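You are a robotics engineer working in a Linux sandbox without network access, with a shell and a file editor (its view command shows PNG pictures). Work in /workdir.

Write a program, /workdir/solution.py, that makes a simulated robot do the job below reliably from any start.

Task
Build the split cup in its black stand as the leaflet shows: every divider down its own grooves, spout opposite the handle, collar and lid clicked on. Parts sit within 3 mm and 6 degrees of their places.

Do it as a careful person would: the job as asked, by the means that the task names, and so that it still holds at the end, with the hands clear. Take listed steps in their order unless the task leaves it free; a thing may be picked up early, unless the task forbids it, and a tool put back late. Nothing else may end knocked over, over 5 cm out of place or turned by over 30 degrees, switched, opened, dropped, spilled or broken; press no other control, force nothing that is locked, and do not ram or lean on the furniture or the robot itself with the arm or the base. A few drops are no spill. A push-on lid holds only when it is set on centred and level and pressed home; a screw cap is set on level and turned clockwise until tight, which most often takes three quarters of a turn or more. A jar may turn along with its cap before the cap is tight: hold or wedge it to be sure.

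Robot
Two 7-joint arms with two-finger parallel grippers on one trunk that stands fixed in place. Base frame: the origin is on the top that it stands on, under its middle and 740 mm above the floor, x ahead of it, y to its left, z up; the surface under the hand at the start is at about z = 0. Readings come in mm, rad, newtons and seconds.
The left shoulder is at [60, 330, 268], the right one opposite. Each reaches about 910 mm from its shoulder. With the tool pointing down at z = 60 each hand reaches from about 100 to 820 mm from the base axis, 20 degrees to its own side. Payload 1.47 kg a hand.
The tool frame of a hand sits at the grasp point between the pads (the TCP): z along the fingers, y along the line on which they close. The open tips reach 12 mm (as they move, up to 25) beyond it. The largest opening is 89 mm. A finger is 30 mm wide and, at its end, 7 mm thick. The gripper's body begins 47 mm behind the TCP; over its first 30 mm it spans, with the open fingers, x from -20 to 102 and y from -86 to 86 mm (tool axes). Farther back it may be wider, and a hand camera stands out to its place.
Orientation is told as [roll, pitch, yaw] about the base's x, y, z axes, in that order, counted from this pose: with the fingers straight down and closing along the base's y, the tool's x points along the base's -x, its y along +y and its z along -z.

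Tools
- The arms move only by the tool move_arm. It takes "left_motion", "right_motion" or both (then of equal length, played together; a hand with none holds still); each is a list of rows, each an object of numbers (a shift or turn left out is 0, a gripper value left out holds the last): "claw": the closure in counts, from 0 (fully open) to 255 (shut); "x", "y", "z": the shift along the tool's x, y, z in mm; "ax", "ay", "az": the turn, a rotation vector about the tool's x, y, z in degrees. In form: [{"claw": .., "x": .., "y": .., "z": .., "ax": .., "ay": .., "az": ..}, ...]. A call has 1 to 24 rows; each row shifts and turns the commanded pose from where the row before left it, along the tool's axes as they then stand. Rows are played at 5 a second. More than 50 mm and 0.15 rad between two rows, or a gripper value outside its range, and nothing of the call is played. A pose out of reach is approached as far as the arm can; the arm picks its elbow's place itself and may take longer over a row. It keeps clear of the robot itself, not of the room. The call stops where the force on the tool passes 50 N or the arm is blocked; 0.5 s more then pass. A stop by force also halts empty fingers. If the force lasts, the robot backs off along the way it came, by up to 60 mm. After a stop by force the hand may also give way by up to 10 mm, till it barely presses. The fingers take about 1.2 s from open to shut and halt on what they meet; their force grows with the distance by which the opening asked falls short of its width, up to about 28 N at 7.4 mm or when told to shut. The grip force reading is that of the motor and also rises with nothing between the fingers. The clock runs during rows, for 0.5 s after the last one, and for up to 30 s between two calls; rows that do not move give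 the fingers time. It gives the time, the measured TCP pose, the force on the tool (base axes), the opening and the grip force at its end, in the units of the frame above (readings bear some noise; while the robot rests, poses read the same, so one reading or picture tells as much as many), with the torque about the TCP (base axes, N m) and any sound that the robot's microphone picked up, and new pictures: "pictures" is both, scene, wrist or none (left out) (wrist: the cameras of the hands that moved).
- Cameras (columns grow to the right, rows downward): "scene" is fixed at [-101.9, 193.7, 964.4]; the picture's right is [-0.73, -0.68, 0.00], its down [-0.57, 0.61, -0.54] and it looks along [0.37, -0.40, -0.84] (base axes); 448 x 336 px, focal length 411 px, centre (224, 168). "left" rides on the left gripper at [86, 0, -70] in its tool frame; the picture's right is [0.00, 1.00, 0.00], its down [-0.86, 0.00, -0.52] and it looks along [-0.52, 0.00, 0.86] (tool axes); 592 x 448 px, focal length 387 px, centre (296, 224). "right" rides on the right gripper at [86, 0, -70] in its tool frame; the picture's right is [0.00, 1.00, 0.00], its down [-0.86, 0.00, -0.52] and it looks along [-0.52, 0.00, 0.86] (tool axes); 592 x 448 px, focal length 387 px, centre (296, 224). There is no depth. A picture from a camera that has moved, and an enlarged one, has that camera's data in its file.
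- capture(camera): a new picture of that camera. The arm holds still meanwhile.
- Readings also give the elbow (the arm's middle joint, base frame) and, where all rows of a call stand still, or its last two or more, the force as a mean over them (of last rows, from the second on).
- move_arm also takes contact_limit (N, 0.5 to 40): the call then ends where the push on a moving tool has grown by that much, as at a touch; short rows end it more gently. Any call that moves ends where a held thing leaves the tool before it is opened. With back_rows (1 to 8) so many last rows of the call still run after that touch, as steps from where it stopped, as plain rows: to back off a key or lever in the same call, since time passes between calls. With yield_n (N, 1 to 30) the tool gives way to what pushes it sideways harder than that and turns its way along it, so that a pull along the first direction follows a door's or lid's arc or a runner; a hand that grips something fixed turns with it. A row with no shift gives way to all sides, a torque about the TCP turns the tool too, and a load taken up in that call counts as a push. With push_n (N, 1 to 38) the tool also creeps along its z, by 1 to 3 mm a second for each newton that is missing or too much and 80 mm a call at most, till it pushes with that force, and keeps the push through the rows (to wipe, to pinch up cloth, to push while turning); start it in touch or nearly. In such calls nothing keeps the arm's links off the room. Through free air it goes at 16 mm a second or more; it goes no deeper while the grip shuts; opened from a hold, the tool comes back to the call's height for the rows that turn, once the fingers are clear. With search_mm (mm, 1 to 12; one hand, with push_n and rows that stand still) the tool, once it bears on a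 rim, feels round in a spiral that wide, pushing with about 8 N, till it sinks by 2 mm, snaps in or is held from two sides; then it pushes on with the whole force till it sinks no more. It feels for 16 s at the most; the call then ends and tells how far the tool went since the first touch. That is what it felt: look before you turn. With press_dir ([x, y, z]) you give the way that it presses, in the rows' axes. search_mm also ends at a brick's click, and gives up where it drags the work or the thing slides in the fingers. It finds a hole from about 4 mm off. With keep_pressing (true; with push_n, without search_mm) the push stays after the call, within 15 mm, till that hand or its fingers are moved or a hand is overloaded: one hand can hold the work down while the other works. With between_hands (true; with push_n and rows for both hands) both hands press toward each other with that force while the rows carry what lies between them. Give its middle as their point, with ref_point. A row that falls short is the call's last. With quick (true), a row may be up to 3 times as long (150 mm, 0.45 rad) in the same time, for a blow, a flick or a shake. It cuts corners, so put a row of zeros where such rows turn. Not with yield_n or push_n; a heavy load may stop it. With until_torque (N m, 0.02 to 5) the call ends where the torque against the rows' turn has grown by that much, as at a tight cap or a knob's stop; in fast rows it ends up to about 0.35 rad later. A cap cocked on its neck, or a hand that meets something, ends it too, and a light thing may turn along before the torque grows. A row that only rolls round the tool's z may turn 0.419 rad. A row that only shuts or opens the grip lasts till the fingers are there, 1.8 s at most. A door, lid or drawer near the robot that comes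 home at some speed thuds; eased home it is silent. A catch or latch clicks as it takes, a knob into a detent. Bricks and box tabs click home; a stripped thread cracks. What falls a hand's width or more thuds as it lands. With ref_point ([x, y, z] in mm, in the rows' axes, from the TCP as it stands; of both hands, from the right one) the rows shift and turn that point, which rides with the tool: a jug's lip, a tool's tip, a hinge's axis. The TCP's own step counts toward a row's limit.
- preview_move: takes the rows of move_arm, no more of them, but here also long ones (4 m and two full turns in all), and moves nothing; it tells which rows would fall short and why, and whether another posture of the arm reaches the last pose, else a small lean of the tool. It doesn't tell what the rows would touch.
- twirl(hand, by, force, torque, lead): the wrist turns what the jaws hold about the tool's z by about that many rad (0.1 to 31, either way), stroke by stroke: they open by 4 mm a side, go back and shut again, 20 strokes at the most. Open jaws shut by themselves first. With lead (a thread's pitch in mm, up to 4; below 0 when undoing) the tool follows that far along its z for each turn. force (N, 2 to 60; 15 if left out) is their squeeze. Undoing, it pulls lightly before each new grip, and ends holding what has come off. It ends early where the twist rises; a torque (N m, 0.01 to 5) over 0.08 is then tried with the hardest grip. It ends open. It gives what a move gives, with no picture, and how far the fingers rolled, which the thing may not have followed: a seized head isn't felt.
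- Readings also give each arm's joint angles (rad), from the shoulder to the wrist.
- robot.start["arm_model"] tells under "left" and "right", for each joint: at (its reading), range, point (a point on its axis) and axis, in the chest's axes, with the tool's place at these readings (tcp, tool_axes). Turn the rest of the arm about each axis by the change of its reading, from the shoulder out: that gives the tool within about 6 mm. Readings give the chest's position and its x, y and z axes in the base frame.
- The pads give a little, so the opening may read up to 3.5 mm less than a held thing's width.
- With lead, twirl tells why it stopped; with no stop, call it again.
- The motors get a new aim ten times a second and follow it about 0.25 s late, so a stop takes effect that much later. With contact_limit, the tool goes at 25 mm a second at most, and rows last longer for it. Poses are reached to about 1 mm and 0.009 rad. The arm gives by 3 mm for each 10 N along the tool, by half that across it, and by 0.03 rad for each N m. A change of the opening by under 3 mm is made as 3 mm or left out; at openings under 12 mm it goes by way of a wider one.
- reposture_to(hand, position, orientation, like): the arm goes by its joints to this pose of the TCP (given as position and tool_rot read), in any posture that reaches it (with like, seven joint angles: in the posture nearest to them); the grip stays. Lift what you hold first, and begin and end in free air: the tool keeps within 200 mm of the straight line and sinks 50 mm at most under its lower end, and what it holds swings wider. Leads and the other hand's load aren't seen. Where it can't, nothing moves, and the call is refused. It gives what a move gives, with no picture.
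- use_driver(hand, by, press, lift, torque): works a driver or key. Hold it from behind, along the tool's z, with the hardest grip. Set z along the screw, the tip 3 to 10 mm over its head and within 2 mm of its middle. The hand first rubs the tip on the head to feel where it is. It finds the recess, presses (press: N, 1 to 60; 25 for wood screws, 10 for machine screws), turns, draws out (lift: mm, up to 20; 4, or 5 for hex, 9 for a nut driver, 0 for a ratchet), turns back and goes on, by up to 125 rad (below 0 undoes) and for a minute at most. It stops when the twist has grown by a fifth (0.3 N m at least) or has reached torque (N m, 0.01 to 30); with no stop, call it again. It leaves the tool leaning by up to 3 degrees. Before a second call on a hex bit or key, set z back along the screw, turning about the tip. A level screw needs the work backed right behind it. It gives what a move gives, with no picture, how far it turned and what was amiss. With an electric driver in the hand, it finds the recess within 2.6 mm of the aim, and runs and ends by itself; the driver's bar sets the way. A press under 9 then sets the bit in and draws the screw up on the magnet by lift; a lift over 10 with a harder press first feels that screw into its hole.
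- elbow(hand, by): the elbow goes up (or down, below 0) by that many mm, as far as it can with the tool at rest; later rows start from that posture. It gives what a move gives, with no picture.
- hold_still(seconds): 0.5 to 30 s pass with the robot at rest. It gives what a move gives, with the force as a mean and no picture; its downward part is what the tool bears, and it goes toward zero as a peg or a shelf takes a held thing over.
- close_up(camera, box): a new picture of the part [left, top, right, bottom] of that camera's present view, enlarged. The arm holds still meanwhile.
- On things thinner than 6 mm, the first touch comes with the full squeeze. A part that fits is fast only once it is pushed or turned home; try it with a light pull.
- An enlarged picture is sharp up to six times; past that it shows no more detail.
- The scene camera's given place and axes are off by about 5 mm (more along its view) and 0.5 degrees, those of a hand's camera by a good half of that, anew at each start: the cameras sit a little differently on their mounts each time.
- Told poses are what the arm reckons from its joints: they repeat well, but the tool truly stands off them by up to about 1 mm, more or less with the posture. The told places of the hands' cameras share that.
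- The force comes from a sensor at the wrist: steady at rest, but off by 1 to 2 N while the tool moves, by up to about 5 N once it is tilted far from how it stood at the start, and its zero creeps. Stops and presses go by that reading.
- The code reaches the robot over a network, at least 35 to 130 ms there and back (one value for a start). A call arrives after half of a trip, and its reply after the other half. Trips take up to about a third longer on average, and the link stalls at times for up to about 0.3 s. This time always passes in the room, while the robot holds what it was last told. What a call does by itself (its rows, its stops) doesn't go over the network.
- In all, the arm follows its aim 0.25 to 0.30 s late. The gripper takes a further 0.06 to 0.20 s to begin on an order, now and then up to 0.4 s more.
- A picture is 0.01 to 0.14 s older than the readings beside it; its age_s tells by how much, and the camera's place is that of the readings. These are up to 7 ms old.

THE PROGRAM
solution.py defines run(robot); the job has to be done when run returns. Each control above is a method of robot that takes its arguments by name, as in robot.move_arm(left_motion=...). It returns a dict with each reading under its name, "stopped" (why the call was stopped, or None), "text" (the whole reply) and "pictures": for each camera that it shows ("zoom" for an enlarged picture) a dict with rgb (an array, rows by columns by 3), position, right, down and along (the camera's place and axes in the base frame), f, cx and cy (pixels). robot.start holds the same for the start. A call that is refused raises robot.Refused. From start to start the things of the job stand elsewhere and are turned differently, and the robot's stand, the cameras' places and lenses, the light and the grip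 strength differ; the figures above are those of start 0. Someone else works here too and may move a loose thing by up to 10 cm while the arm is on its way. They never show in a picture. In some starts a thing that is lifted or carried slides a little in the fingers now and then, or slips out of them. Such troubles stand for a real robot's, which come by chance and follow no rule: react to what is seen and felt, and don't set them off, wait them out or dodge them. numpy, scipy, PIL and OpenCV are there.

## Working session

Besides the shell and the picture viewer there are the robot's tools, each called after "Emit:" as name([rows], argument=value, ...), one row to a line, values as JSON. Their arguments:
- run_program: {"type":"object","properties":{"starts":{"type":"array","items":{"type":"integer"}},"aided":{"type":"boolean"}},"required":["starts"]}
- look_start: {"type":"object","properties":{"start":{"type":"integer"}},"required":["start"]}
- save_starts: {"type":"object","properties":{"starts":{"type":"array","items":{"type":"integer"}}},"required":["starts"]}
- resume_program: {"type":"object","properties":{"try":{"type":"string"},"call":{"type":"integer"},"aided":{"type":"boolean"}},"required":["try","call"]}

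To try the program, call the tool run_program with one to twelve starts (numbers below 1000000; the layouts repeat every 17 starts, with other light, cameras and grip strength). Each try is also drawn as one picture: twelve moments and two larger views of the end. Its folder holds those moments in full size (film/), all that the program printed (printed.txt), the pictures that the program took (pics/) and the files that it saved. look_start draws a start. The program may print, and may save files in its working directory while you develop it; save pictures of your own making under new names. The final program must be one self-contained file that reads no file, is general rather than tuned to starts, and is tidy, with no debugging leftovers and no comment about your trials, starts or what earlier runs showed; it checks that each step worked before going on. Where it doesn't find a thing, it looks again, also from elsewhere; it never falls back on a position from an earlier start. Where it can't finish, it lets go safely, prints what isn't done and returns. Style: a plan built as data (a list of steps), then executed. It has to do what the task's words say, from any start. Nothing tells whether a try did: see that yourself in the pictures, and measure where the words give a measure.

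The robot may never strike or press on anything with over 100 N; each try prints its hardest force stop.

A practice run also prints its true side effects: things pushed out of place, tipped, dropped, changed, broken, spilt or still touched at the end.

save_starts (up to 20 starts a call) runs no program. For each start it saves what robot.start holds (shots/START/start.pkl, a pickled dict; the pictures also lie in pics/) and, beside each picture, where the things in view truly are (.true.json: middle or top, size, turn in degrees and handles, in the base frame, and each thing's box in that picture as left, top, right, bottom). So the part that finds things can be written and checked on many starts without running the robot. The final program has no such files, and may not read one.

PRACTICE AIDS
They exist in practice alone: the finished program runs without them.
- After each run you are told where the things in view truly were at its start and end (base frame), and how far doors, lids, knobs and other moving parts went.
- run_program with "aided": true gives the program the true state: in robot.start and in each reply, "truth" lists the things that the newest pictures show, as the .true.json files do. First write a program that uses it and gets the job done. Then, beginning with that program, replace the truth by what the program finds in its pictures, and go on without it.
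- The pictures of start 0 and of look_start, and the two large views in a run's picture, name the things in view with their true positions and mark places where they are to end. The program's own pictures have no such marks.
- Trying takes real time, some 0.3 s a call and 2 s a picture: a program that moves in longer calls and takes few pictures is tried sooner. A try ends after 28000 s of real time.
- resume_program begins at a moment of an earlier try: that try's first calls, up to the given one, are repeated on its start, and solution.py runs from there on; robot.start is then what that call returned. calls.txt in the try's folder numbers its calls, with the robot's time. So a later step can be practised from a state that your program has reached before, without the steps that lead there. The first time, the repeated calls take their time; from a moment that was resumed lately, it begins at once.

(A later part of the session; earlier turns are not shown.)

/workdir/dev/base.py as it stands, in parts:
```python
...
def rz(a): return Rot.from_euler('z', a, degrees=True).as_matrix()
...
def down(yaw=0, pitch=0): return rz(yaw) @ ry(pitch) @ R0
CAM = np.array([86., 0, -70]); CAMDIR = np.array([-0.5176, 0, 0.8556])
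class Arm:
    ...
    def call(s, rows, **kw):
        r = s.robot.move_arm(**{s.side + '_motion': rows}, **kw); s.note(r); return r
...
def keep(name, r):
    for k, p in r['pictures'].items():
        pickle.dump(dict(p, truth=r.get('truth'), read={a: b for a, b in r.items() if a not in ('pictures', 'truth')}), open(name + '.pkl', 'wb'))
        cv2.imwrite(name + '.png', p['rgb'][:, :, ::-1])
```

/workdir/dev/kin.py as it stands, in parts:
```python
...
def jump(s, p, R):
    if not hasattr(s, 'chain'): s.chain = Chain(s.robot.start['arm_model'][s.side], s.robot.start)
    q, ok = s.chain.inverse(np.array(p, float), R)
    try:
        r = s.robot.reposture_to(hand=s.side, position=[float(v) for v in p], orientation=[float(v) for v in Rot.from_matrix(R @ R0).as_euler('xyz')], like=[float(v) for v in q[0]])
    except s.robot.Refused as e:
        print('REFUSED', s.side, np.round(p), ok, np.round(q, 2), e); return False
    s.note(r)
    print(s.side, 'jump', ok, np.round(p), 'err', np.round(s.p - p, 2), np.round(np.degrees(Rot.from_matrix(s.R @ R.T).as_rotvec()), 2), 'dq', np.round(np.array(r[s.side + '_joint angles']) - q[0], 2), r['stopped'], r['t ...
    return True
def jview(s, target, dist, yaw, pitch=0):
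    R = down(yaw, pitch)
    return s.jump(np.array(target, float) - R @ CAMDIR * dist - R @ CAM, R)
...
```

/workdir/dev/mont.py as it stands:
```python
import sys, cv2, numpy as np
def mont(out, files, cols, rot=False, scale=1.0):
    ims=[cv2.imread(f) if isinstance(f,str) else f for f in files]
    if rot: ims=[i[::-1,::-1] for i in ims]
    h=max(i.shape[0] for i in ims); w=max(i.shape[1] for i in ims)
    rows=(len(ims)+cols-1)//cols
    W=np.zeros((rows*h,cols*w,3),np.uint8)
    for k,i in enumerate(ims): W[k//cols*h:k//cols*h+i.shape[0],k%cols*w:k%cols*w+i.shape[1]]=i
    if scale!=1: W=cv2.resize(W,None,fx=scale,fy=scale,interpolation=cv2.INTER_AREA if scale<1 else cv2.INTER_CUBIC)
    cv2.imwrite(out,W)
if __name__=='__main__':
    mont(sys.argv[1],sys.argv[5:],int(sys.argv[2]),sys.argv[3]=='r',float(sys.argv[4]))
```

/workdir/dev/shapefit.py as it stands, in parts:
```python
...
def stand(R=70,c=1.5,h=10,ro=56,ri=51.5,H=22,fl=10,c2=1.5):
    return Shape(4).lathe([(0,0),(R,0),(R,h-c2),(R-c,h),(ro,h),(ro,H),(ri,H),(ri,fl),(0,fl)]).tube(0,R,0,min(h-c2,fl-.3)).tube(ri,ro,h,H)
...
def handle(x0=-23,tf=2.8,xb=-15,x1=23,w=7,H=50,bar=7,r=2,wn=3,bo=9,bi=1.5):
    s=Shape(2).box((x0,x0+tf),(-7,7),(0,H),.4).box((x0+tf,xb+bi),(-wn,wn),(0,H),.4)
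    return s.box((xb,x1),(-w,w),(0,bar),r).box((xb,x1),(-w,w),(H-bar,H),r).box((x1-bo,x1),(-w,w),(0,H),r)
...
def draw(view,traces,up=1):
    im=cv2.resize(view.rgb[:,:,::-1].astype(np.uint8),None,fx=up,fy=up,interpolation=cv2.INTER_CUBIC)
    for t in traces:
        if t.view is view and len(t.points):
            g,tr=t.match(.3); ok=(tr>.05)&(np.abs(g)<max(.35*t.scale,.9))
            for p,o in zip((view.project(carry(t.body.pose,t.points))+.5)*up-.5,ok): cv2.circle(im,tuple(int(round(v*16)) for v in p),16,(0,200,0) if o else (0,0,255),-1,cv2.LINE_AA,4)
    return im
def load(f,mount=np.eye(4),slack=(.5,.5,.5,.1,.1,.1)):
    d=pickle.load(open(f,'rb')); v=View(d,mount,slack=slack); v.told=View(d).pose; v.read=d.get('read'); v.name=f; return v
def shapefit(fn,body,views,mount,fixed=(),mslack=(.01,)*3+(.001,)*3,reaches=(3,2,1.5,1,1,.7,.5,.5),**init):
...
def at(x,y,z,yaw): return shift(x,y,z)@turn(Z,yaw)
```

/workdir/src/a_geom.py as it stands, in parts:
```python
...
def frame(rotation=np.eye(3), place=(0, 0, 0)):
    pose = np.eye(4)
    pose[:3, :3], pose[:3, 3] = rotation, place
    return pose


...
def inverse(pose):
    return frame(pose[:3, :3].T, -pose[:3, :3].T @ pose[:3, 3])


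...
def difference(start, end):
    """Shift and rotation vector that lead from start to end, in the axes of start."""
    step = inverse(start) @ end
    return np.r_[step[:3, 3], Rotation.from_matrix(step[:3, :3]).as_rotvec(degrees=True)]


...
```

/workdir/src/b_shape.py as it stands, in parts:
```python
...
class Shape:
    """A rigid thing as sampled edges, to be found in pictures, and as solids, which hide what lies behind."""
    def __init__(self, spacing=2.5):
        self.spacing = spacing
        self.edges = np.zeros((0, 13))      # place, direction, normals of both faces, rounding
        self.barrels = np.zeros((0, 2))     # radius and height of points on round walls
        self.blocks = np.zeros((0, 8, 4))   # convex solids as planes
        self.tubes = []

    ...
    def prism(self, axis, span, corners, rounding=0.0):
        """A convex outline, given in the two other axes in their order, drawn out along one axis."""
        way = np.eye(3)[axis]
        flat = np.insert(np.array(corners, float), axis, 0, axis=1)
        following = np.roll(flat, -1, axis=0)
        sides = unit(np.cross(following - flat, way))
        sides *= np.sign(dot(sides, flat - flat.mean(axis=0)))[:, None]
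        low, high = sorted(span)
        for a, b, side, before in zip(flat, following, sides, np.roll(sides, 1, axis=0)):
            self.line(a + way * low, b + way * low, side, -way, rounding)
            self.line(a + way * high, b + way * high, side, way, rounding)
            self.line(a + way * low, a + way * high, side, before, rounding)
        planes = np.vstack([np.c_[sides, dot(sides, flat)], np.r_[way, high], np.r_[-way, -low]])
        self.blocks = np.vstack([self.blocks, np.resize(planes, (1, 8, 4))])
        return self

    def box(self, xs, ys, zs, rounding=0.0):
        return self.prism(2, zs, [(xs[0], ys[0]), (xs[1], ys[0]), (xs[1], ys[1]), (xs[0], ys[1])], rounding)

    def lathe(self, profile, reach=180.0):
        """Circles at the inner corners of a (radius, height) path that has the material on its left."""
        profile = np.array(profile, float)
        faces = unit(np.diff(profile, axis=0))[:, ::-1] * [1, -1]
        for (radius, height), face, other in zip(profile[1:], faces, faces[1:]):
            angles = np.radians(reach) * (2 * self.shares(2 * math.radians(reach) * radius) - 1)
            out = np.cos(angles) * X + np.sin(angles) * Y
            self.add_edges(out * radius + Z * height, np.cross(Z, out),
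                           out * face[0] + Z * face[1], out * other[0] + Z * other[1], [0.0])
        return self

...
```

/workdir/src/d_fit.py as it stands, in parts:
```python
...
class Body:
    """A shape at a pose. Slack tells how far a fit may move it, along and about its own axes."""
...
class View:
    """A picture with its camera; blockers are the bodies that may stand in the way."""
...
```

View /tmp/a.png

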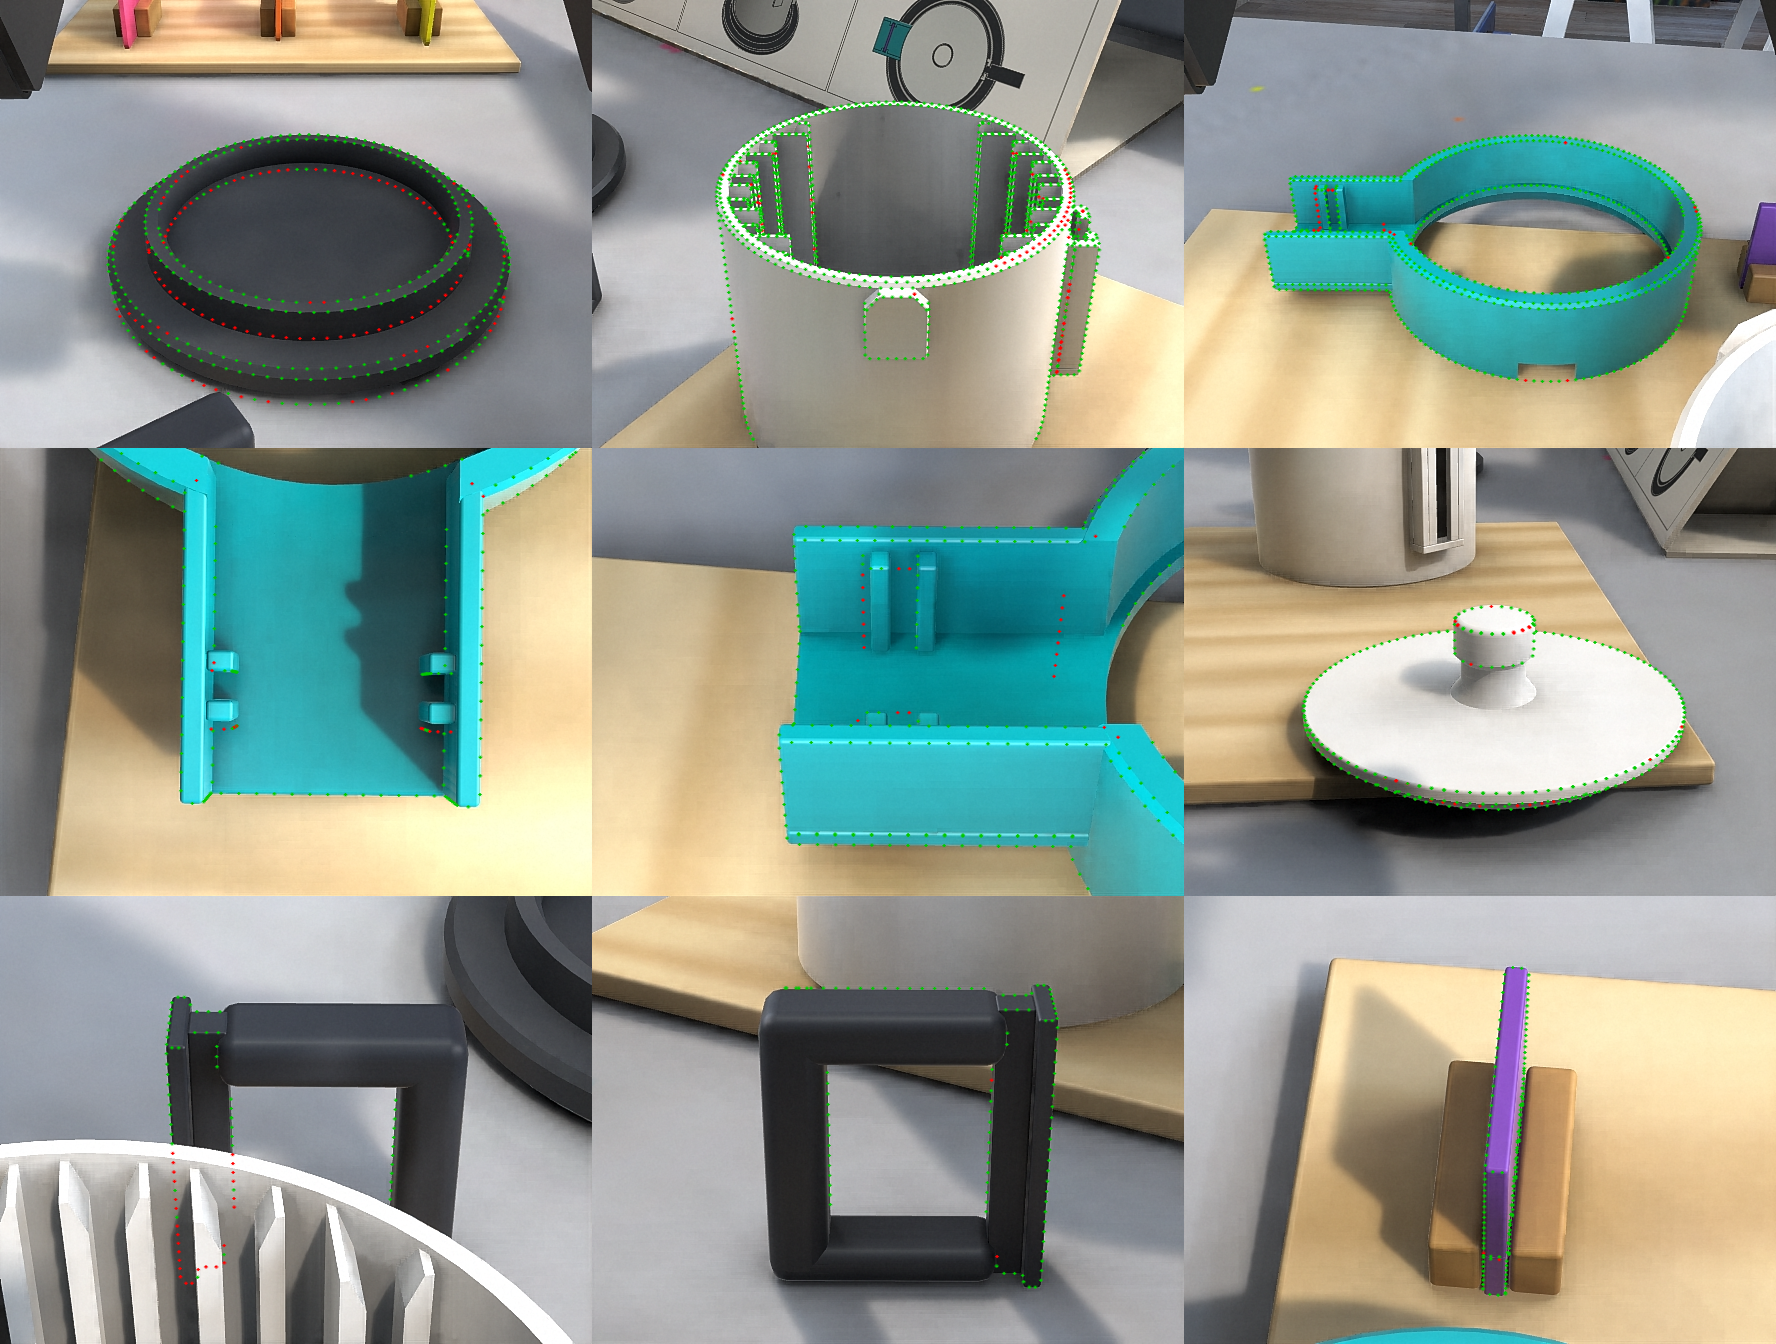

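```bash
cd /workdir && export OMP_NUM_THREADS=1 OPENBLAS_NUM_THREADS=1 && python3 - <<'E'
s=open('src/b_shape.py').read()
s=s.replace("""        self.blocks = np.vstack([self.blocks, np.resize""","""        planes[:, 3] -= 0.3 * rounding
        self.blocks = np.vstack([self.blocks, np.resize""")
s=s.replace('''"""Circles at the inner corners of a''','''"""Circles at the convex corners of a''')
s=s.replace("""faces, faces[1:]):
            angles""","""faces, faces[1:]):
            if face[0] * other[1] < face[1] * other[0]:
                continue
            angles""")
open('src/b_shape.py','w').write(s)
E
cat > /tmp/t.py <<'E'
exec(open('/workdir/dev/shapefit.py').read())
R='/workdir/runs/'
m=pickle.load(open('/workdir/dev/m15r2.pkl','rb'))
ims=[]
def go(fn,files,pose,fixed,show,slack=(2,2,1,.1,.1,2),vsl=(.3,.3,.3,.06,.06,.06),mm=None,first=(5,3,2,1),rs=(2,1.5,1,1,.7,.5,.5),**ini):
    mm=m if mm is None else mm
    vs=[load(f,mm,vsl) for g in files for f in sorted(glob.glob(R+g+'.pkl'))]
    b=Body(fn(**ini),pose,slack); fit([b],vs,first)
    par,_,tr=shapefit(fn,b,vs,mm,fixed=fixed,reaches=rs,**ini)
    ims.extend(draw(vs[i],tr) for i in show)
go(collar,['004*/collar?','004*/spout?'],at(228.15,-532.63,9.14,100.5),['H'],[6],gx=73,g=1.9,t=2.5,R=52.3,ri=47,wo=19,py=12.5,first=(1,.6),rs=(.6,.5,.4))
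go(handle,['005*/handle[02345]'],at(324,-335,0,34),['x0','H'],[3],bo=10,bar=7,r=2.5,xb=-15.5)
go(lid,['005*/held_lid0'],at(380,-250,218,0),[],[0],slack=(4,4,4,1,1,.01),mm=np.eye(4),first=(8,5,3,2,1),z0=6.5,z1=9.5)
go(comb,['005*/held_comb0'],at(380,-250,211,90),['t'],[0],slack=(4,4,4,1,1,1),mm=np.eye(4),first=(8,5,3,2,1))
go(handle,['005*/held_handle0'],at(383,-250,202,180),['x0','H','w','wn'],[0],slack=(4,4,4,1,1,1),mm=np.eye(4),first=(8,5,3,2,1),bo=10,bar=7,r=2.5,xb=-15.5)
ims.append(cv2.imread(R+'004_start15/finger0.png'))
mont('/tmp/a.png',ims,3,True)
E
time python3 /tmp/t.py
```

```text
collar R=52.44 ri=46.99 c=0.96 c2=1.10 L=88.11 wo=18.93 wi=16.11 sb=7.05 sf=9.41 st=28.92 gx=73.17 g=1.96 t=2.48 py=12.53 pt=26.94 r2=45.01 z2=10.05 nw=8.00? nh=6.00?
 pose [ 228.09 -532.57    8.91   -0.01    0.11  100.51] mount [ 2.88 -0.96 -4.65 -0.21  0.14 -0.2 ] scores [0.84 0.92 0.96 0.93 0.97 0.96 0.98 1.   0.91]
 view rms [0.12 0.1  0.12 0.03 0.01 0.01]
handle tf=2.87 xb=-15.64 x1=23.18 w=7.03 bar=8.97 r=3.20 wn=2.96 bo=10.10 bi=1.66
 pose [ 324.48 -336.15   -0.45   -0.06    0.05   33.79] mount [ 2.88 -0.96 -4.65 -0.21  0.14 -0.2 ] scores [0.78 0.79 0.87 0.96 0.92]
 view rms [0.1  0.12 0.14 0.02 0.02 0.02]
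lid R=52.59? z0=5.85 z1=9.38? rp=46.81? rk=9.97? H=32.50? ck=1.30? zk=22.41? c=0.05?
 pose [ 379.98 -249.11  215.35    0.25   -0.06    0.  ] mount [ 0. -0.  0. -0.  0.  0.] scores [0.72]
 view rms [0. 0. 0. 0. 0. 0.]
comb w=15.37 H=32.88? zt=11.07 tw=3.16
 pose [ 380.79 -247.34  209.23   -0.09    0.15   90.33] mount [-0.  0.  0.  0. -0.  0.] scores [0.84]
 view rms [0. 0. 0. 0. 0. 0.]
handle tf=3.77? xb=-15.00? x1=23.92 bar=7.00 r=4.01? bo=8.74 bi=1.72?
 pose [ 376.18 -251.17  200.29    0.17   -0.58  179.61] mount [-0.  0. -0.  0. -0. -0.] scores [0.67]
 view rms [0.   0.   0.02 0.   0.   0.  ]
real	0m5.517s
user	0m5.365s
sys	0m0.124s
```

View /tmp/a.png

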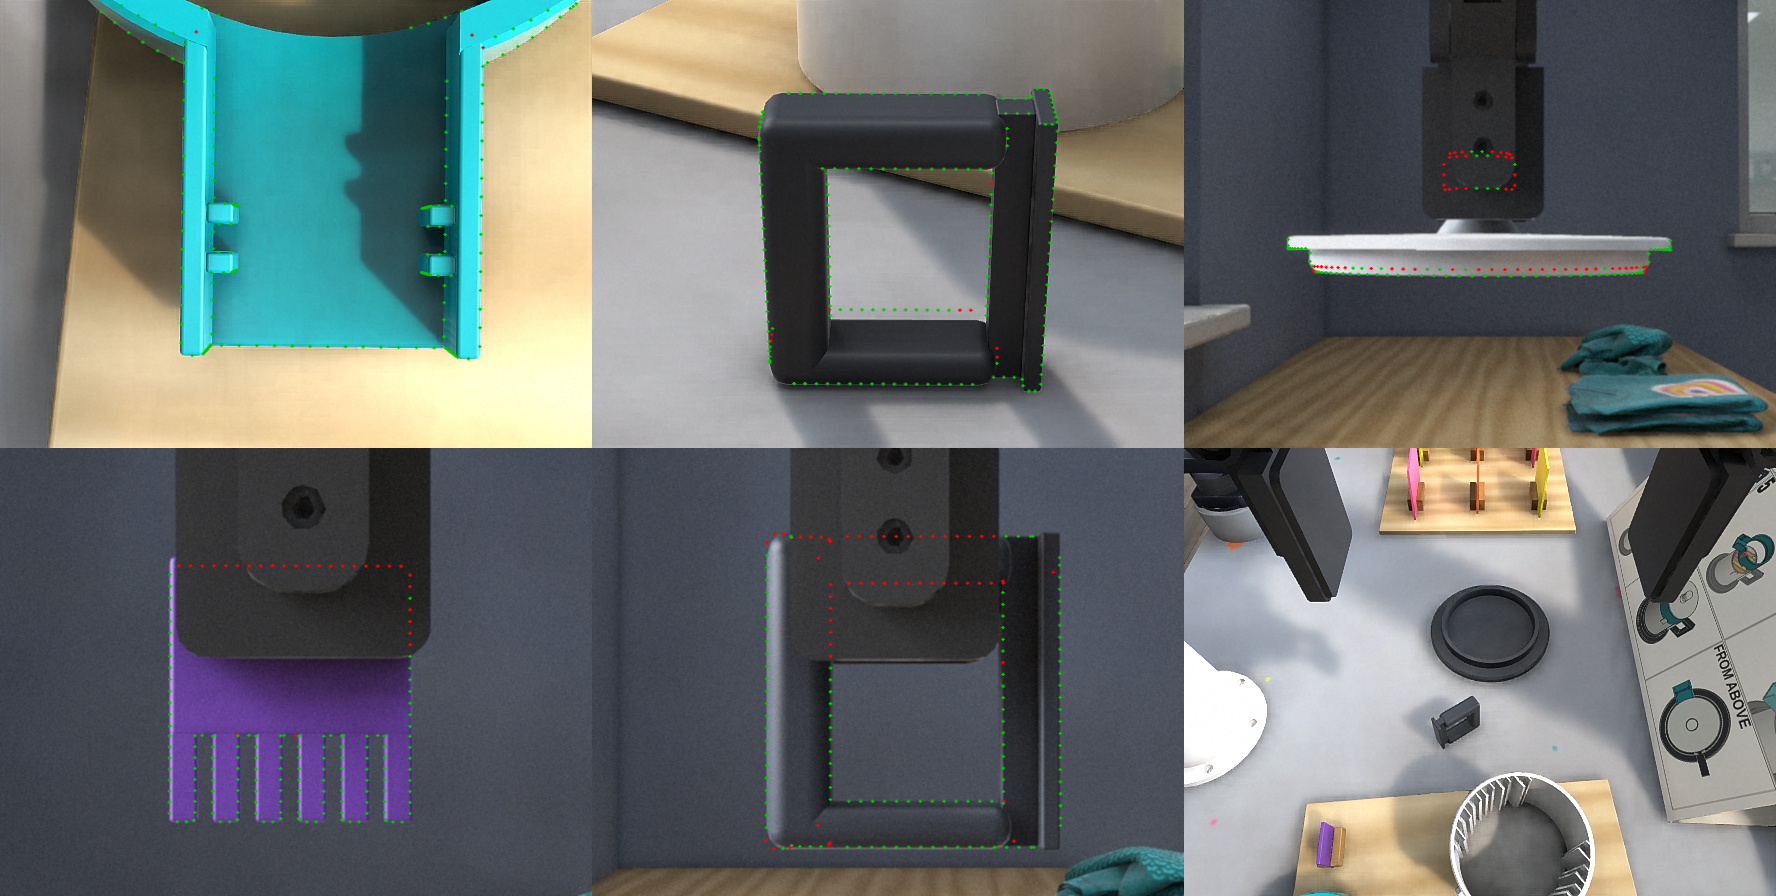

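```bash
cd /workdir && export OMP_NUM_THREADS=1 OPENBLAS_NUM_THREADS=1 && cat >> dev/shapefit.py <<'E'
def handle(x0=-23,tf=2.85,xb=-15.6,x1=23.1,w=7,H=50,bar=9,bar0=7,r=3.2,r0=2.5,r1=3.3,wn=3,bo=10,bi=1.6):
    s=Shape(2).box((x0,x0+tf),(-7,7),(0,H),.4).box((x0+tf,xb+bi),(-wn,wn),(0,H),.4)
    return s.box((xb,x1),(-w,w),(0,bar0),r0).box((xb,x1),(-w,w),(H-bar,H),r).box((x1-bo,x1),(-w,w),(0,H),r1)
def tipz(w): return math.sqrt(55**2-(w/2-9)**2)-30
def fingers(y0=44.4,y1=46,y2=50,y3=56.5,xp=14.5,xm=16,xb=8,zp=11.5,zm=12,zb=3,rp=4,rm=5,rb=6):
    s=Shape(1.5)
    for side in (-1,1):
        for a,b,x,z,r in ((y0,y1,xp,zp,rp),(y1,y2,xm,zm,rm),(y2,y3,xb,zb,rb)):
            half=[(x,z-48),(x,z-r*.83),(x-.293*r,z-.293*r),(x-r*.83,z)]
            s.prism(1,(side*a,side*b),half+[(-u,v) for u,v in half[::-1]])
    s.edges=s.edges[s.edges[:,2]>-30]
    return s
E
sed -i 's/(0, 8, 4)/(0, 10, 4)/; s/(1, 8, 4)/(1, 10, 4)/' src/b_shape.py
cat > /tmp/t2.py <<'E'
exec(open('/tmp/t.py').read().split('go(collar')[0])
go(handle,['005*/handle[02345]'],at(324,-335,0,34),['x0','H'],[])
def tool(v,side='right'): return frame(Rotation.from_euler('xyz',v.read[side+'_tool_rot']).as_matrix()@np.diag([-1.,1,-1]),v.read[side+'_position'])
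np.set_printoptions(precision=3,suppress=True)
vs=[load(f) for f in glob.glob(R+'004*/*.pkl')]
print(np.mean([inverse(tool(v))@v.told for v in vs],0), np.std([inverse(tool(v))@v.told for v in vs],0).max(0))
for s in range(5):
    d=pickle.load(open(f'/workdir/shots/{s}/start.pkl','rb'))
    for side in ('left','right'):
        v=View(d['pictures'][side]); v.read=d; T=inverse(tool(v,side))@v.pose; print(s,side,T[:3,3],T[:3,2],T[:3,0])
C=np.mean([inverse(tool(v))@v.told for v in vs],0); C[:3,:3]=Rotation.from_matrix(C[:3,:3]).as_matrix()
vs=[load(f,m,(.001,)*6) for f in glob.glob(R+'004*/finger0.pkl')+glob.glob(R+'003*/*_top.pkl')+glob.glob(R+'003*/leaf2[02].pkl')+glob.glob(R+'004*/stand[012].pkl')]
for v in vs: v.told=C; v.pose=C@m
b=Body(fingers(),np.eye(4),(.001,.5,.001,.1,.001,.1))
par,_,tr=shapefit(fingers,b,vs,m,reaches=(1.5,1,1,.7,.5,.5))
mont('/tmp/a.png',[draw(vs[0],tr,3)[-480:,:600],draw(vs[0],tr,3)[-480:,-600:],draw(vs[7],tr)],3,True)
E
time python3 /tmp/t2.py
```

```text
handle tf=2.86 xb=-15.60 x1=23.19 w=7.03 bar=8.92 bar0=6.98 r=3.12 r0=3.29 r1=3.25 wn=2.95 bo=10.11 bi=1.63
 pose [ 324.48 -336.12   -0.43   -0.05    0.04   33.8 ] mount [ 2.88 -0.96 -4.65 -0.21  0.14 -0.2 ] scores [0.78 0.79 0.88 0.98 0.95]
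 view rms [0.11 0.11 0.13 0.02 0.02 0.02]Traceback (most recent call last):
  File "/tmp/t2.py", line 6, in <module>
    print(np.mean([inverse(tool(v))@v.told for v in vs],0), np.std([inverse(tool(v))@v.told for v in vs],0).max(0))
                           ~~~~^^^
  File "/tmp/t2.py", line 3, in tool
    def tool(v,side='right'): return frame(Rotation.from_euler('xyz',v.read[side+'_tool_rot']).as_matrix()@np.diag([-1.,1,-1]),v.read[side+'_position'])
                                                                     ~~~~~~^^^^^^^^^^^^^^^^^^
KeyError: 'right_tool_rot'

real	0m2.526s
user	0m2.132s
sys	0m0.216s
```

View /tmp/a.png

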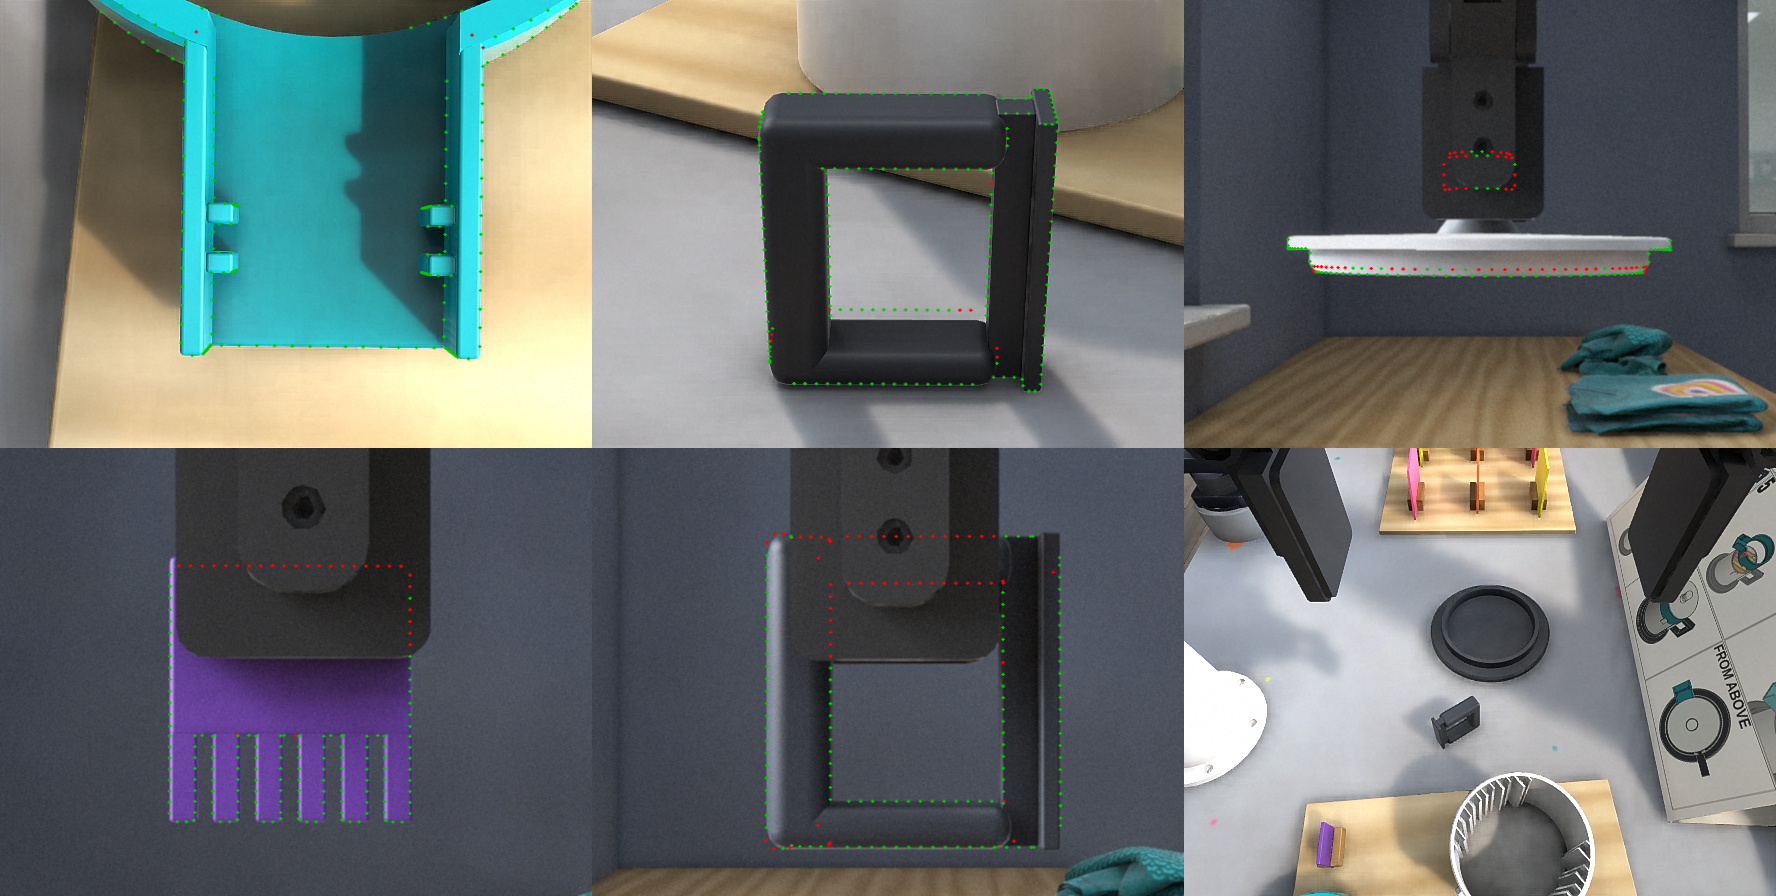

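```bash
cd /workdir && export OMP_NUM_THREADS=1 OPENBLAS_NUM_THREADS=1 && cat > /tmp/t2.py <<'E'
exec(open('/tmp/t.py').read().split('go(collar')[0])
def tool(v,side='right'): return frame(Rotation.from_euler('xyz',v.read[side+'_tool_rot']).as_matrix()@np.diag([-1.,1,-1]),v.read[side+'_position'])
np.set_printoptions(precision=4,suppress=True)
Ts=[]
for s in range(17):
    d=pickle.load(open(f'/workdir/shots/{s}/start.pkl','rb'))
    for side in ('left','right'):
        v=View(d['pictures'][side]); v.read=d; Ts.append(inverse(tool(v,side))@v.pose)
C=np.mean(Ts,0); C[:3,:3]=Rotation.from_matrix(C[:3,:3]).as_matrix(); print(C, np.std([difference(C,T) for T in Ts],0)); print(np.round([T[:3,3] for T in Ts[:8]],1).tolist())
vs=[load(f,m,(.001,)*6) for f in glob.glob(R+'004*/finger0.pkl')+glob.glob(R+'003*/*_top.pkl')+glob.glob(R+'003*/leaf2[02].pkl')+glob.glob(R+'004*/stand[012].pkl')]
for v in vs: v.told=C; v.pose=C@m
b=Body(fingers(),np.eye(4),(.001,.5,.001,.1,.001,.1))
par,_,tr=shapefit(fingers,b,vs,m,reaches=(1.5,1,1,.7,.5,.5))
mont('/tmp/a.png',[draw(vs[0],tr,3)[-480:,:600],draw(vs[0],tr,3)[-480:,-600:],draw(vs[7],tr)],3,True)
E
time python3 /tmp/t2.py
```

```text
[[  0.0001  -0.856   -0.517   86.2441]
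 [  1.       0.0001   0.       0.0418]
 [  0.      -0.517    0.856  -69.2702]
 [  0.       0.       0.       1.    ]] [0.4562 0.4127 0.71   0.0519 0.0404 0.0677]
[[87.0, 0.0, -69.2], [85.7, 0.3, -69.7], [86.8, 0.3, -69.5], [83.9, -0.4, -66.3], [85.9, 0.4, -69.2], [86.4, -0.3, -69.6], [87.0, -0.4, -69.4], [85.9, 0.4, -69.4]]
fingers y0=44.57 y1=45.69 y2=50.57 y3=57.68? xp=14.71 xm=17.33 xb=9.04? zp=11.34 zm=10.78 zb=3.61? rp=2.72 rm=3.29 rb=5.49?
 pose [-0.    0.21  0.    0.04 -0.    0.06] mount [ 2.88 -0.96 -4.65 -0.21  0.14 -0.2 ] scores [0.96 0.89 0.89 0.86 0.9  0.9  0.91 0.82 0.92 0.99 0.99 0.98]
 view rms [0. 0. 0. 0. 0. 0.]
real	0m3.813s
user	0m3.544s
sys	0m0.159s
```

View /tmp/a.png

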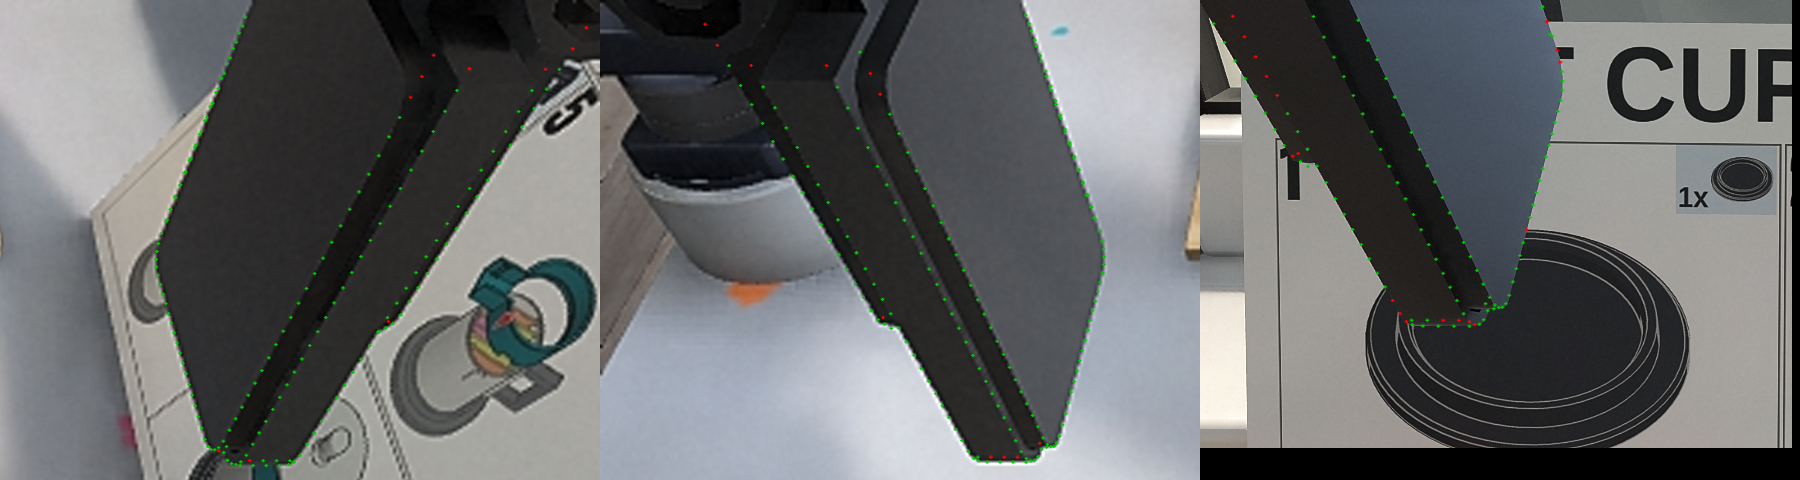

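```bash
cd /workdir
cat > dev/e4.py <<'E'
def snap(robot, A, name, z=None):
    r = robot.capture(camera=A.side) if z is None else robot.close_up(camera=A.side, box=[296 - 296 / z, 224 - 224 / z, 296 + 296 / z, 224 + 224 / z])
    keep(name, dict(A.r, pictures=r['pictures'], truth=r.get('truth')))
def run(robot):
    L, Rr = Arm(robot, 'left'), Arm(robot, 'right')
    def park(A):
        s = 1 if A is L else -1
        A.jump([160, s * 620, 350], down(180 + s * 70))
    park(L); park(Rr)
    for A, s in ((L, 1), (Rr, -1)):
        for k, az in enumerate((45, 0, -45)):
            R = down(180 + s * az * 0.5, 25)
            eye = np.array([60, s * 330, 560]) + rz(s * az) @ [360, 0, 0]
            A.jump(eye - R @ CAM, R)
            snap(robot, A, f'sv_{A.side}{k}')
        park(A)
    if abs(robot.start['left_position'][0] - 390.6) < .3:
        Rr.jview([357, -208, 15], 200, 180, 0)
        for k, d in enumerate([{}, {}] + [dict(x=.25)] * 5 + [dict(x=-.25)] * 3 + [dict(y=.25)] * 5 + [dict(y=-.25)] * 3 + [dict(z=2), dict(z=2), dict(z=2, y=.3), dict(z=2, y=-.3), dict(z=2, x=.3), dict(z=2, x=-.3), dict(z=1), dict(z=1), {}, dict(z=-5), dict(z=5), {}]):
            r = Rr.call([dict(d, claw=0)]); snap(robot, Rr, f'step{k:02d}', 1.5)
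E
cat dev/base.py dev/kin.py dev/e4.py > solution.py; sed -i "s/^    print(s.side, 'jump'/    if r['stopped']: print(s.side, 'jump'/" solution.py
```

```text
(no output)
```

Emit:
run_program(starts=[15,1,2,16], aided=true)

```text
start 15: the program ran to its end; ended at 56 s after 77 calls; force stops 0; side effects: none; picture: runs/006_start15/film.png
truly, at the start (base frame, mm): cup stand middle [357.0, -208.0, 11.0], turned -25.0 degrees; split cup middle [376.0, -456.0, 49.0], turned -50.0 degrees; cup divider middle [431.0, 161.0, 47.0], turned -90.0 degrees; cup divider middle [252.0, 32.0, 47.0], turned -90.0 degrees; cup divider middle [251.0, 160.0, 47.0], turned -90.0 degrees; cup divider middle [432.0, 33.0, 47.0], turned -90.0 degrees; cup divider middle [342.0, 32.0, 47.0], turned -90.0 degrees; cup divider middle [341.0, 160.0, 47.0], turned -90.0 degrees; cup handle middle [324.0, -335.0, 25.0], turned 34.0 degrees; spout comb middle [221.0, -446.0, 26.0], turned 5.0 degrees; spout collar middle [231.0, -549.0, 24.0], turned 101.0 degrees; cup lid middle [430.0, -622.0, 25.0], turned 61.0 degrees; parts board middle [340.0, 96.0, 14.0], turned -90.0 degrees; split cup leaflet middle [618.0, -216.0, 133.0], turned -92.0 degrees; parts board middle [338.0, -527.0, 11.0], turned -85.0 degrees
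truly, at the end (base frame, mm): cup stand middle [357.0, -208.0, 11.0], turned -25.0 degrees; split cup middle [376.0, -456.0, 49.0], turned -50.0 degrees; cup divider middle [431.0, 161.0, 47.0], turned -90.0 degrees; cup divider middle [252.0, 32.0, 47.0], turned -90.0 degrees; cup divider middle [251.0, 160.0, 47.0], turned -90.0 degrees; cup divider middle [432.0, 33.0, 47.0], turned -90.0 degrees; cup divider middle [342.0, 32.0, 47.0], turned -90.0 degrees; cup divider middle [341.0, 160.0, 47.0], turned -90.0 degrees; cup handle middle [324.0, -335.0, 25.0], turned 34.0 degrees; spout comb middle [221.0, -446.0, 26.0], turned 5.0 degrees; spout collar middle [231.0, -549.0, 24.0], turned 101.0 degrees; cup lid middle [430.0, -622.0, 25.0], turned 61.0 degrees; split cup leaflet middle [618.0, -216.0, 133.0], turned -92.0 degrees; parts board middle [340.0, 96.0, 14.0], turned -90.0 degrees; parts board middle [338.0, -527.0, 11.0], turned -85.0 degrees

start 1: the program ran to its end; ended at 25 s after 16 calls; force stops 0; side effects: none; picture: runs/006_start1/film.png
truly, at the start (base frame, mm): cup stand middle [365.0, -196.0, 11.0], turned 43.0 degrees; split cup middle [366.0, -429.0, 49.0], turned -96.0 degrees; cup divider middle [444.0, 164.0, 47.0], turned -91.0 degrees; cup divider middle [262.0, 38.0, 47.0], turned -91.0 degrees; cup divider middle [264.0, 166.0, 47.0], turned -91.0 degrees; cup divider middle [442.0, 36.0, 47.0], turned -91.0 degrees; cup divider middle [352.0, 37.0, 47.0], turned -91.0 degrees; cup divider middle [354.0, 165.0, 47.0], turned -91.0 degrees; spout comb middle [203.0, -432.0, 26.0], turned -2.0 degrees; spout collar middle [162.0, -582.0, 23.0], turned -116.0 degrees; cup lid middle [414.0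, -638.0, 25.0], turned -55.0 degrees; parts board middle [310.0, -525.0, 11.0], turned -92.0 degrees; split cup leaflet middle [617.0, -202.0, 133.0], turned -89.0 degrees; parts board middle [352.0, 101.0, 14.0], turned -91.0 degrees
truly, at the end (base frame, mm): cup stand middle [365.0, -196.0, 11.0], turned 43.0 degrees; split cup middle [366.0, -429.0, 49.0], turned -96.0 degrees; cup divider middle [444.0, 164.0, 47.0], turned -91.0 degrees; cup divider middle [262.0, 38.0, 47.0], turned -91.0 degrees; cup divider middle [264.0, 166.0, 47.0], turned -91.0 degrees; cup divider middle [442.0, 36.0, 47.0], turned -91.0 degrees; cup divider middle [352.0, 37.0, 47.0], turned -91.0 degrees; cup divider middle [354.0, 165.0, 47.0], turned -91.0 degrees; cup handle middle [103.0, -204.0, 25.0], turned 55.0 degrees; spout comb middle [203.0, -432.0, 26.0], turned -2.0 degrees; spout collar middle [162.0, -582.0, 23.0], turned -116.0 degrees; cup lid middle [414.0, -638.0, 25.0], turned -55.0 degrees; parts board middle [310.0, -525.0, 11.0], turned -92.0 degrees

start 2: the program ran to its end; ended at 23 s after 16 calls; force stops 0; side effects: none; picture: runs/006_start2/film.png
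truly, at the start (base frame, mm): cup stand middle [375.0, -182.0, 11.0], turned -48.0 degrees; split cup middle [407.0, -422.0, 49.0], turned -51.0 degrees; cup divider middle [449.0, 164.0, 47.0], turned -90.0 degrees; cup divider middle [269.0, 36.0, 47.0], turned -90.0 degrees; cup divider middle [269.0, 164.0, 47.0], turned -90.0 degrees; cup divider middle [449.0, 36.0, 47.0], turned -90.0 degrees; cup divider middle [359.0, 36.0, 47.0], turned -90.0 degrees; cup divider middle [359.0, 164.0, 47.0], turned -90.0 degrees; cup handle middle [176.0, -359.0, 7.0], turned 44.0 degrees; spout comb middle [235.0, -410.0, 26.0], turned -13.0 degrees; spout collar middle [151.0, -601.0, 19.0], turned 43.0 degrees; cup lid middle [358.0, -660.0, 25.0], turned 72.0 degrees; split cup leaflet middle [620.0, -172.0, 133.0], turned -86.0 degrees; parts board middle [358.0, 100.0, 14.0], turned -90.0 degrees; parts board middle [322.0, -522.0, 11.0], turned -103.0 degrees
truly, at the end (base frame, mm): cup stand middle [375.0, -182.0, 11.0], turned -48.0 degrees; split cup middle [407.0, -422.0, 49.0], turned -51.0 degrees; cup divider middle [449.0, 164.0, 47.0], turned -90.0 degrees; cup divider middle [269.0, 36.0, 47.0], turned -90.0 degrees; cup divider middle [269.0, 164.0, 47.0], turned -90.0 degrees; cup divider middle [449.0, 36.0, 47.0], turned -90.0 degrees; cup divider middle [359.0, 36.0, 47.0], turned -90.0 degrees; cup divider middle [359.0, 164.0, 47.0], turned -90.0 degrees; cup handle middle [176.0, -359.0, 7.0], turned 44.0 degrees; spout comb middle [235.0, -410.0, 26.0], turned -13.0 degrees; spout collar middle [151.0, -601.0, 19.0], turned 43.0 degrees; cup lid middle [358.0, -660.0, 25.0], turned 72.0 degrees; parts board middle [322.0, -522.0, 11.0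], turned -103.0 degrees

start 16: the program ran to its end; ended at 25 s after 16 calls; force stops 0; side effects: none; picture: runs/006_start16/film.png
truly, at the start (base frame, mm): cup stand middle [349.0, -170.0, 11.0], turned -10.0 degrees; split cup middle [392.0, -343.0, 47.0], turned -28.0 degrees; cup divider middle [449.0, 164.0, 47.0], turned -90.0 degrees; cup divider middle [269.0, 36.0, 47.0], turned -90.0 degrees; cup divider middle [269.0, 164.0, 47.0], turned -90.0 degrees; cup divider middle [449.0, 36.0, 47.0], turned -90.0 degrees; cup divider middle [359.0, 36.0, 47.0], turned -90.0 degrees; cup divider middle [359.0, 164.0, 47.0], turned -90.0 degrees; spout comb middle [236.0, -384.0, 26.0], turned -5.0 degrees; spout collar middle [241.0, -504.0, 24.0], turned 44.0 degrees; cup lid middle [479.0, -511.0, 25.0], turned 11.0 degrees; parts board middle [358.0, 100.0, 14.0], turned -90.0 degrees; split cup leaflet middle [627.0, -215.0, 133.0], turned -92.0 degrees; parts board middle [337.0, -483.0, 11.0], turned -95.0 degrees
truly, at the end (base frame, mm): cup stand middle [349.0, -170.0, 11.0], turned -10.0 degrees; split cup middle [392.0, -343.0, 47.0], turned -28.0 degrees; cup divider middle [449.0, 164.0, 47.0], turned -90.0 degrees; cup divider middle [269.0, 36.0, 47.0], turned -90.0 degrees; cup divider middle [269.0, 164.0, 47.0], turned -90.0 degrees; cup divider middle [449.0, 36.0, 47.0], turned -90.0 degrees; cup divider middle [359.0, 36.0, 47.0], turned -90.0 degrees; cup divider middle [359.0, 164.0, 47.0], turned -90.0 degrees; spout comb middle [236.0, -384.0, 26.0], turned -5.0 degrees; spout collar middle [241.0, -504.0, 24.0], turned 44.0 degrees; cup lid middle [479.0, -511.0, 25.0], turned 11.0 degrees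; parts board middle [337.0, -483.0, 11.0], turned -95.0 degrees
```

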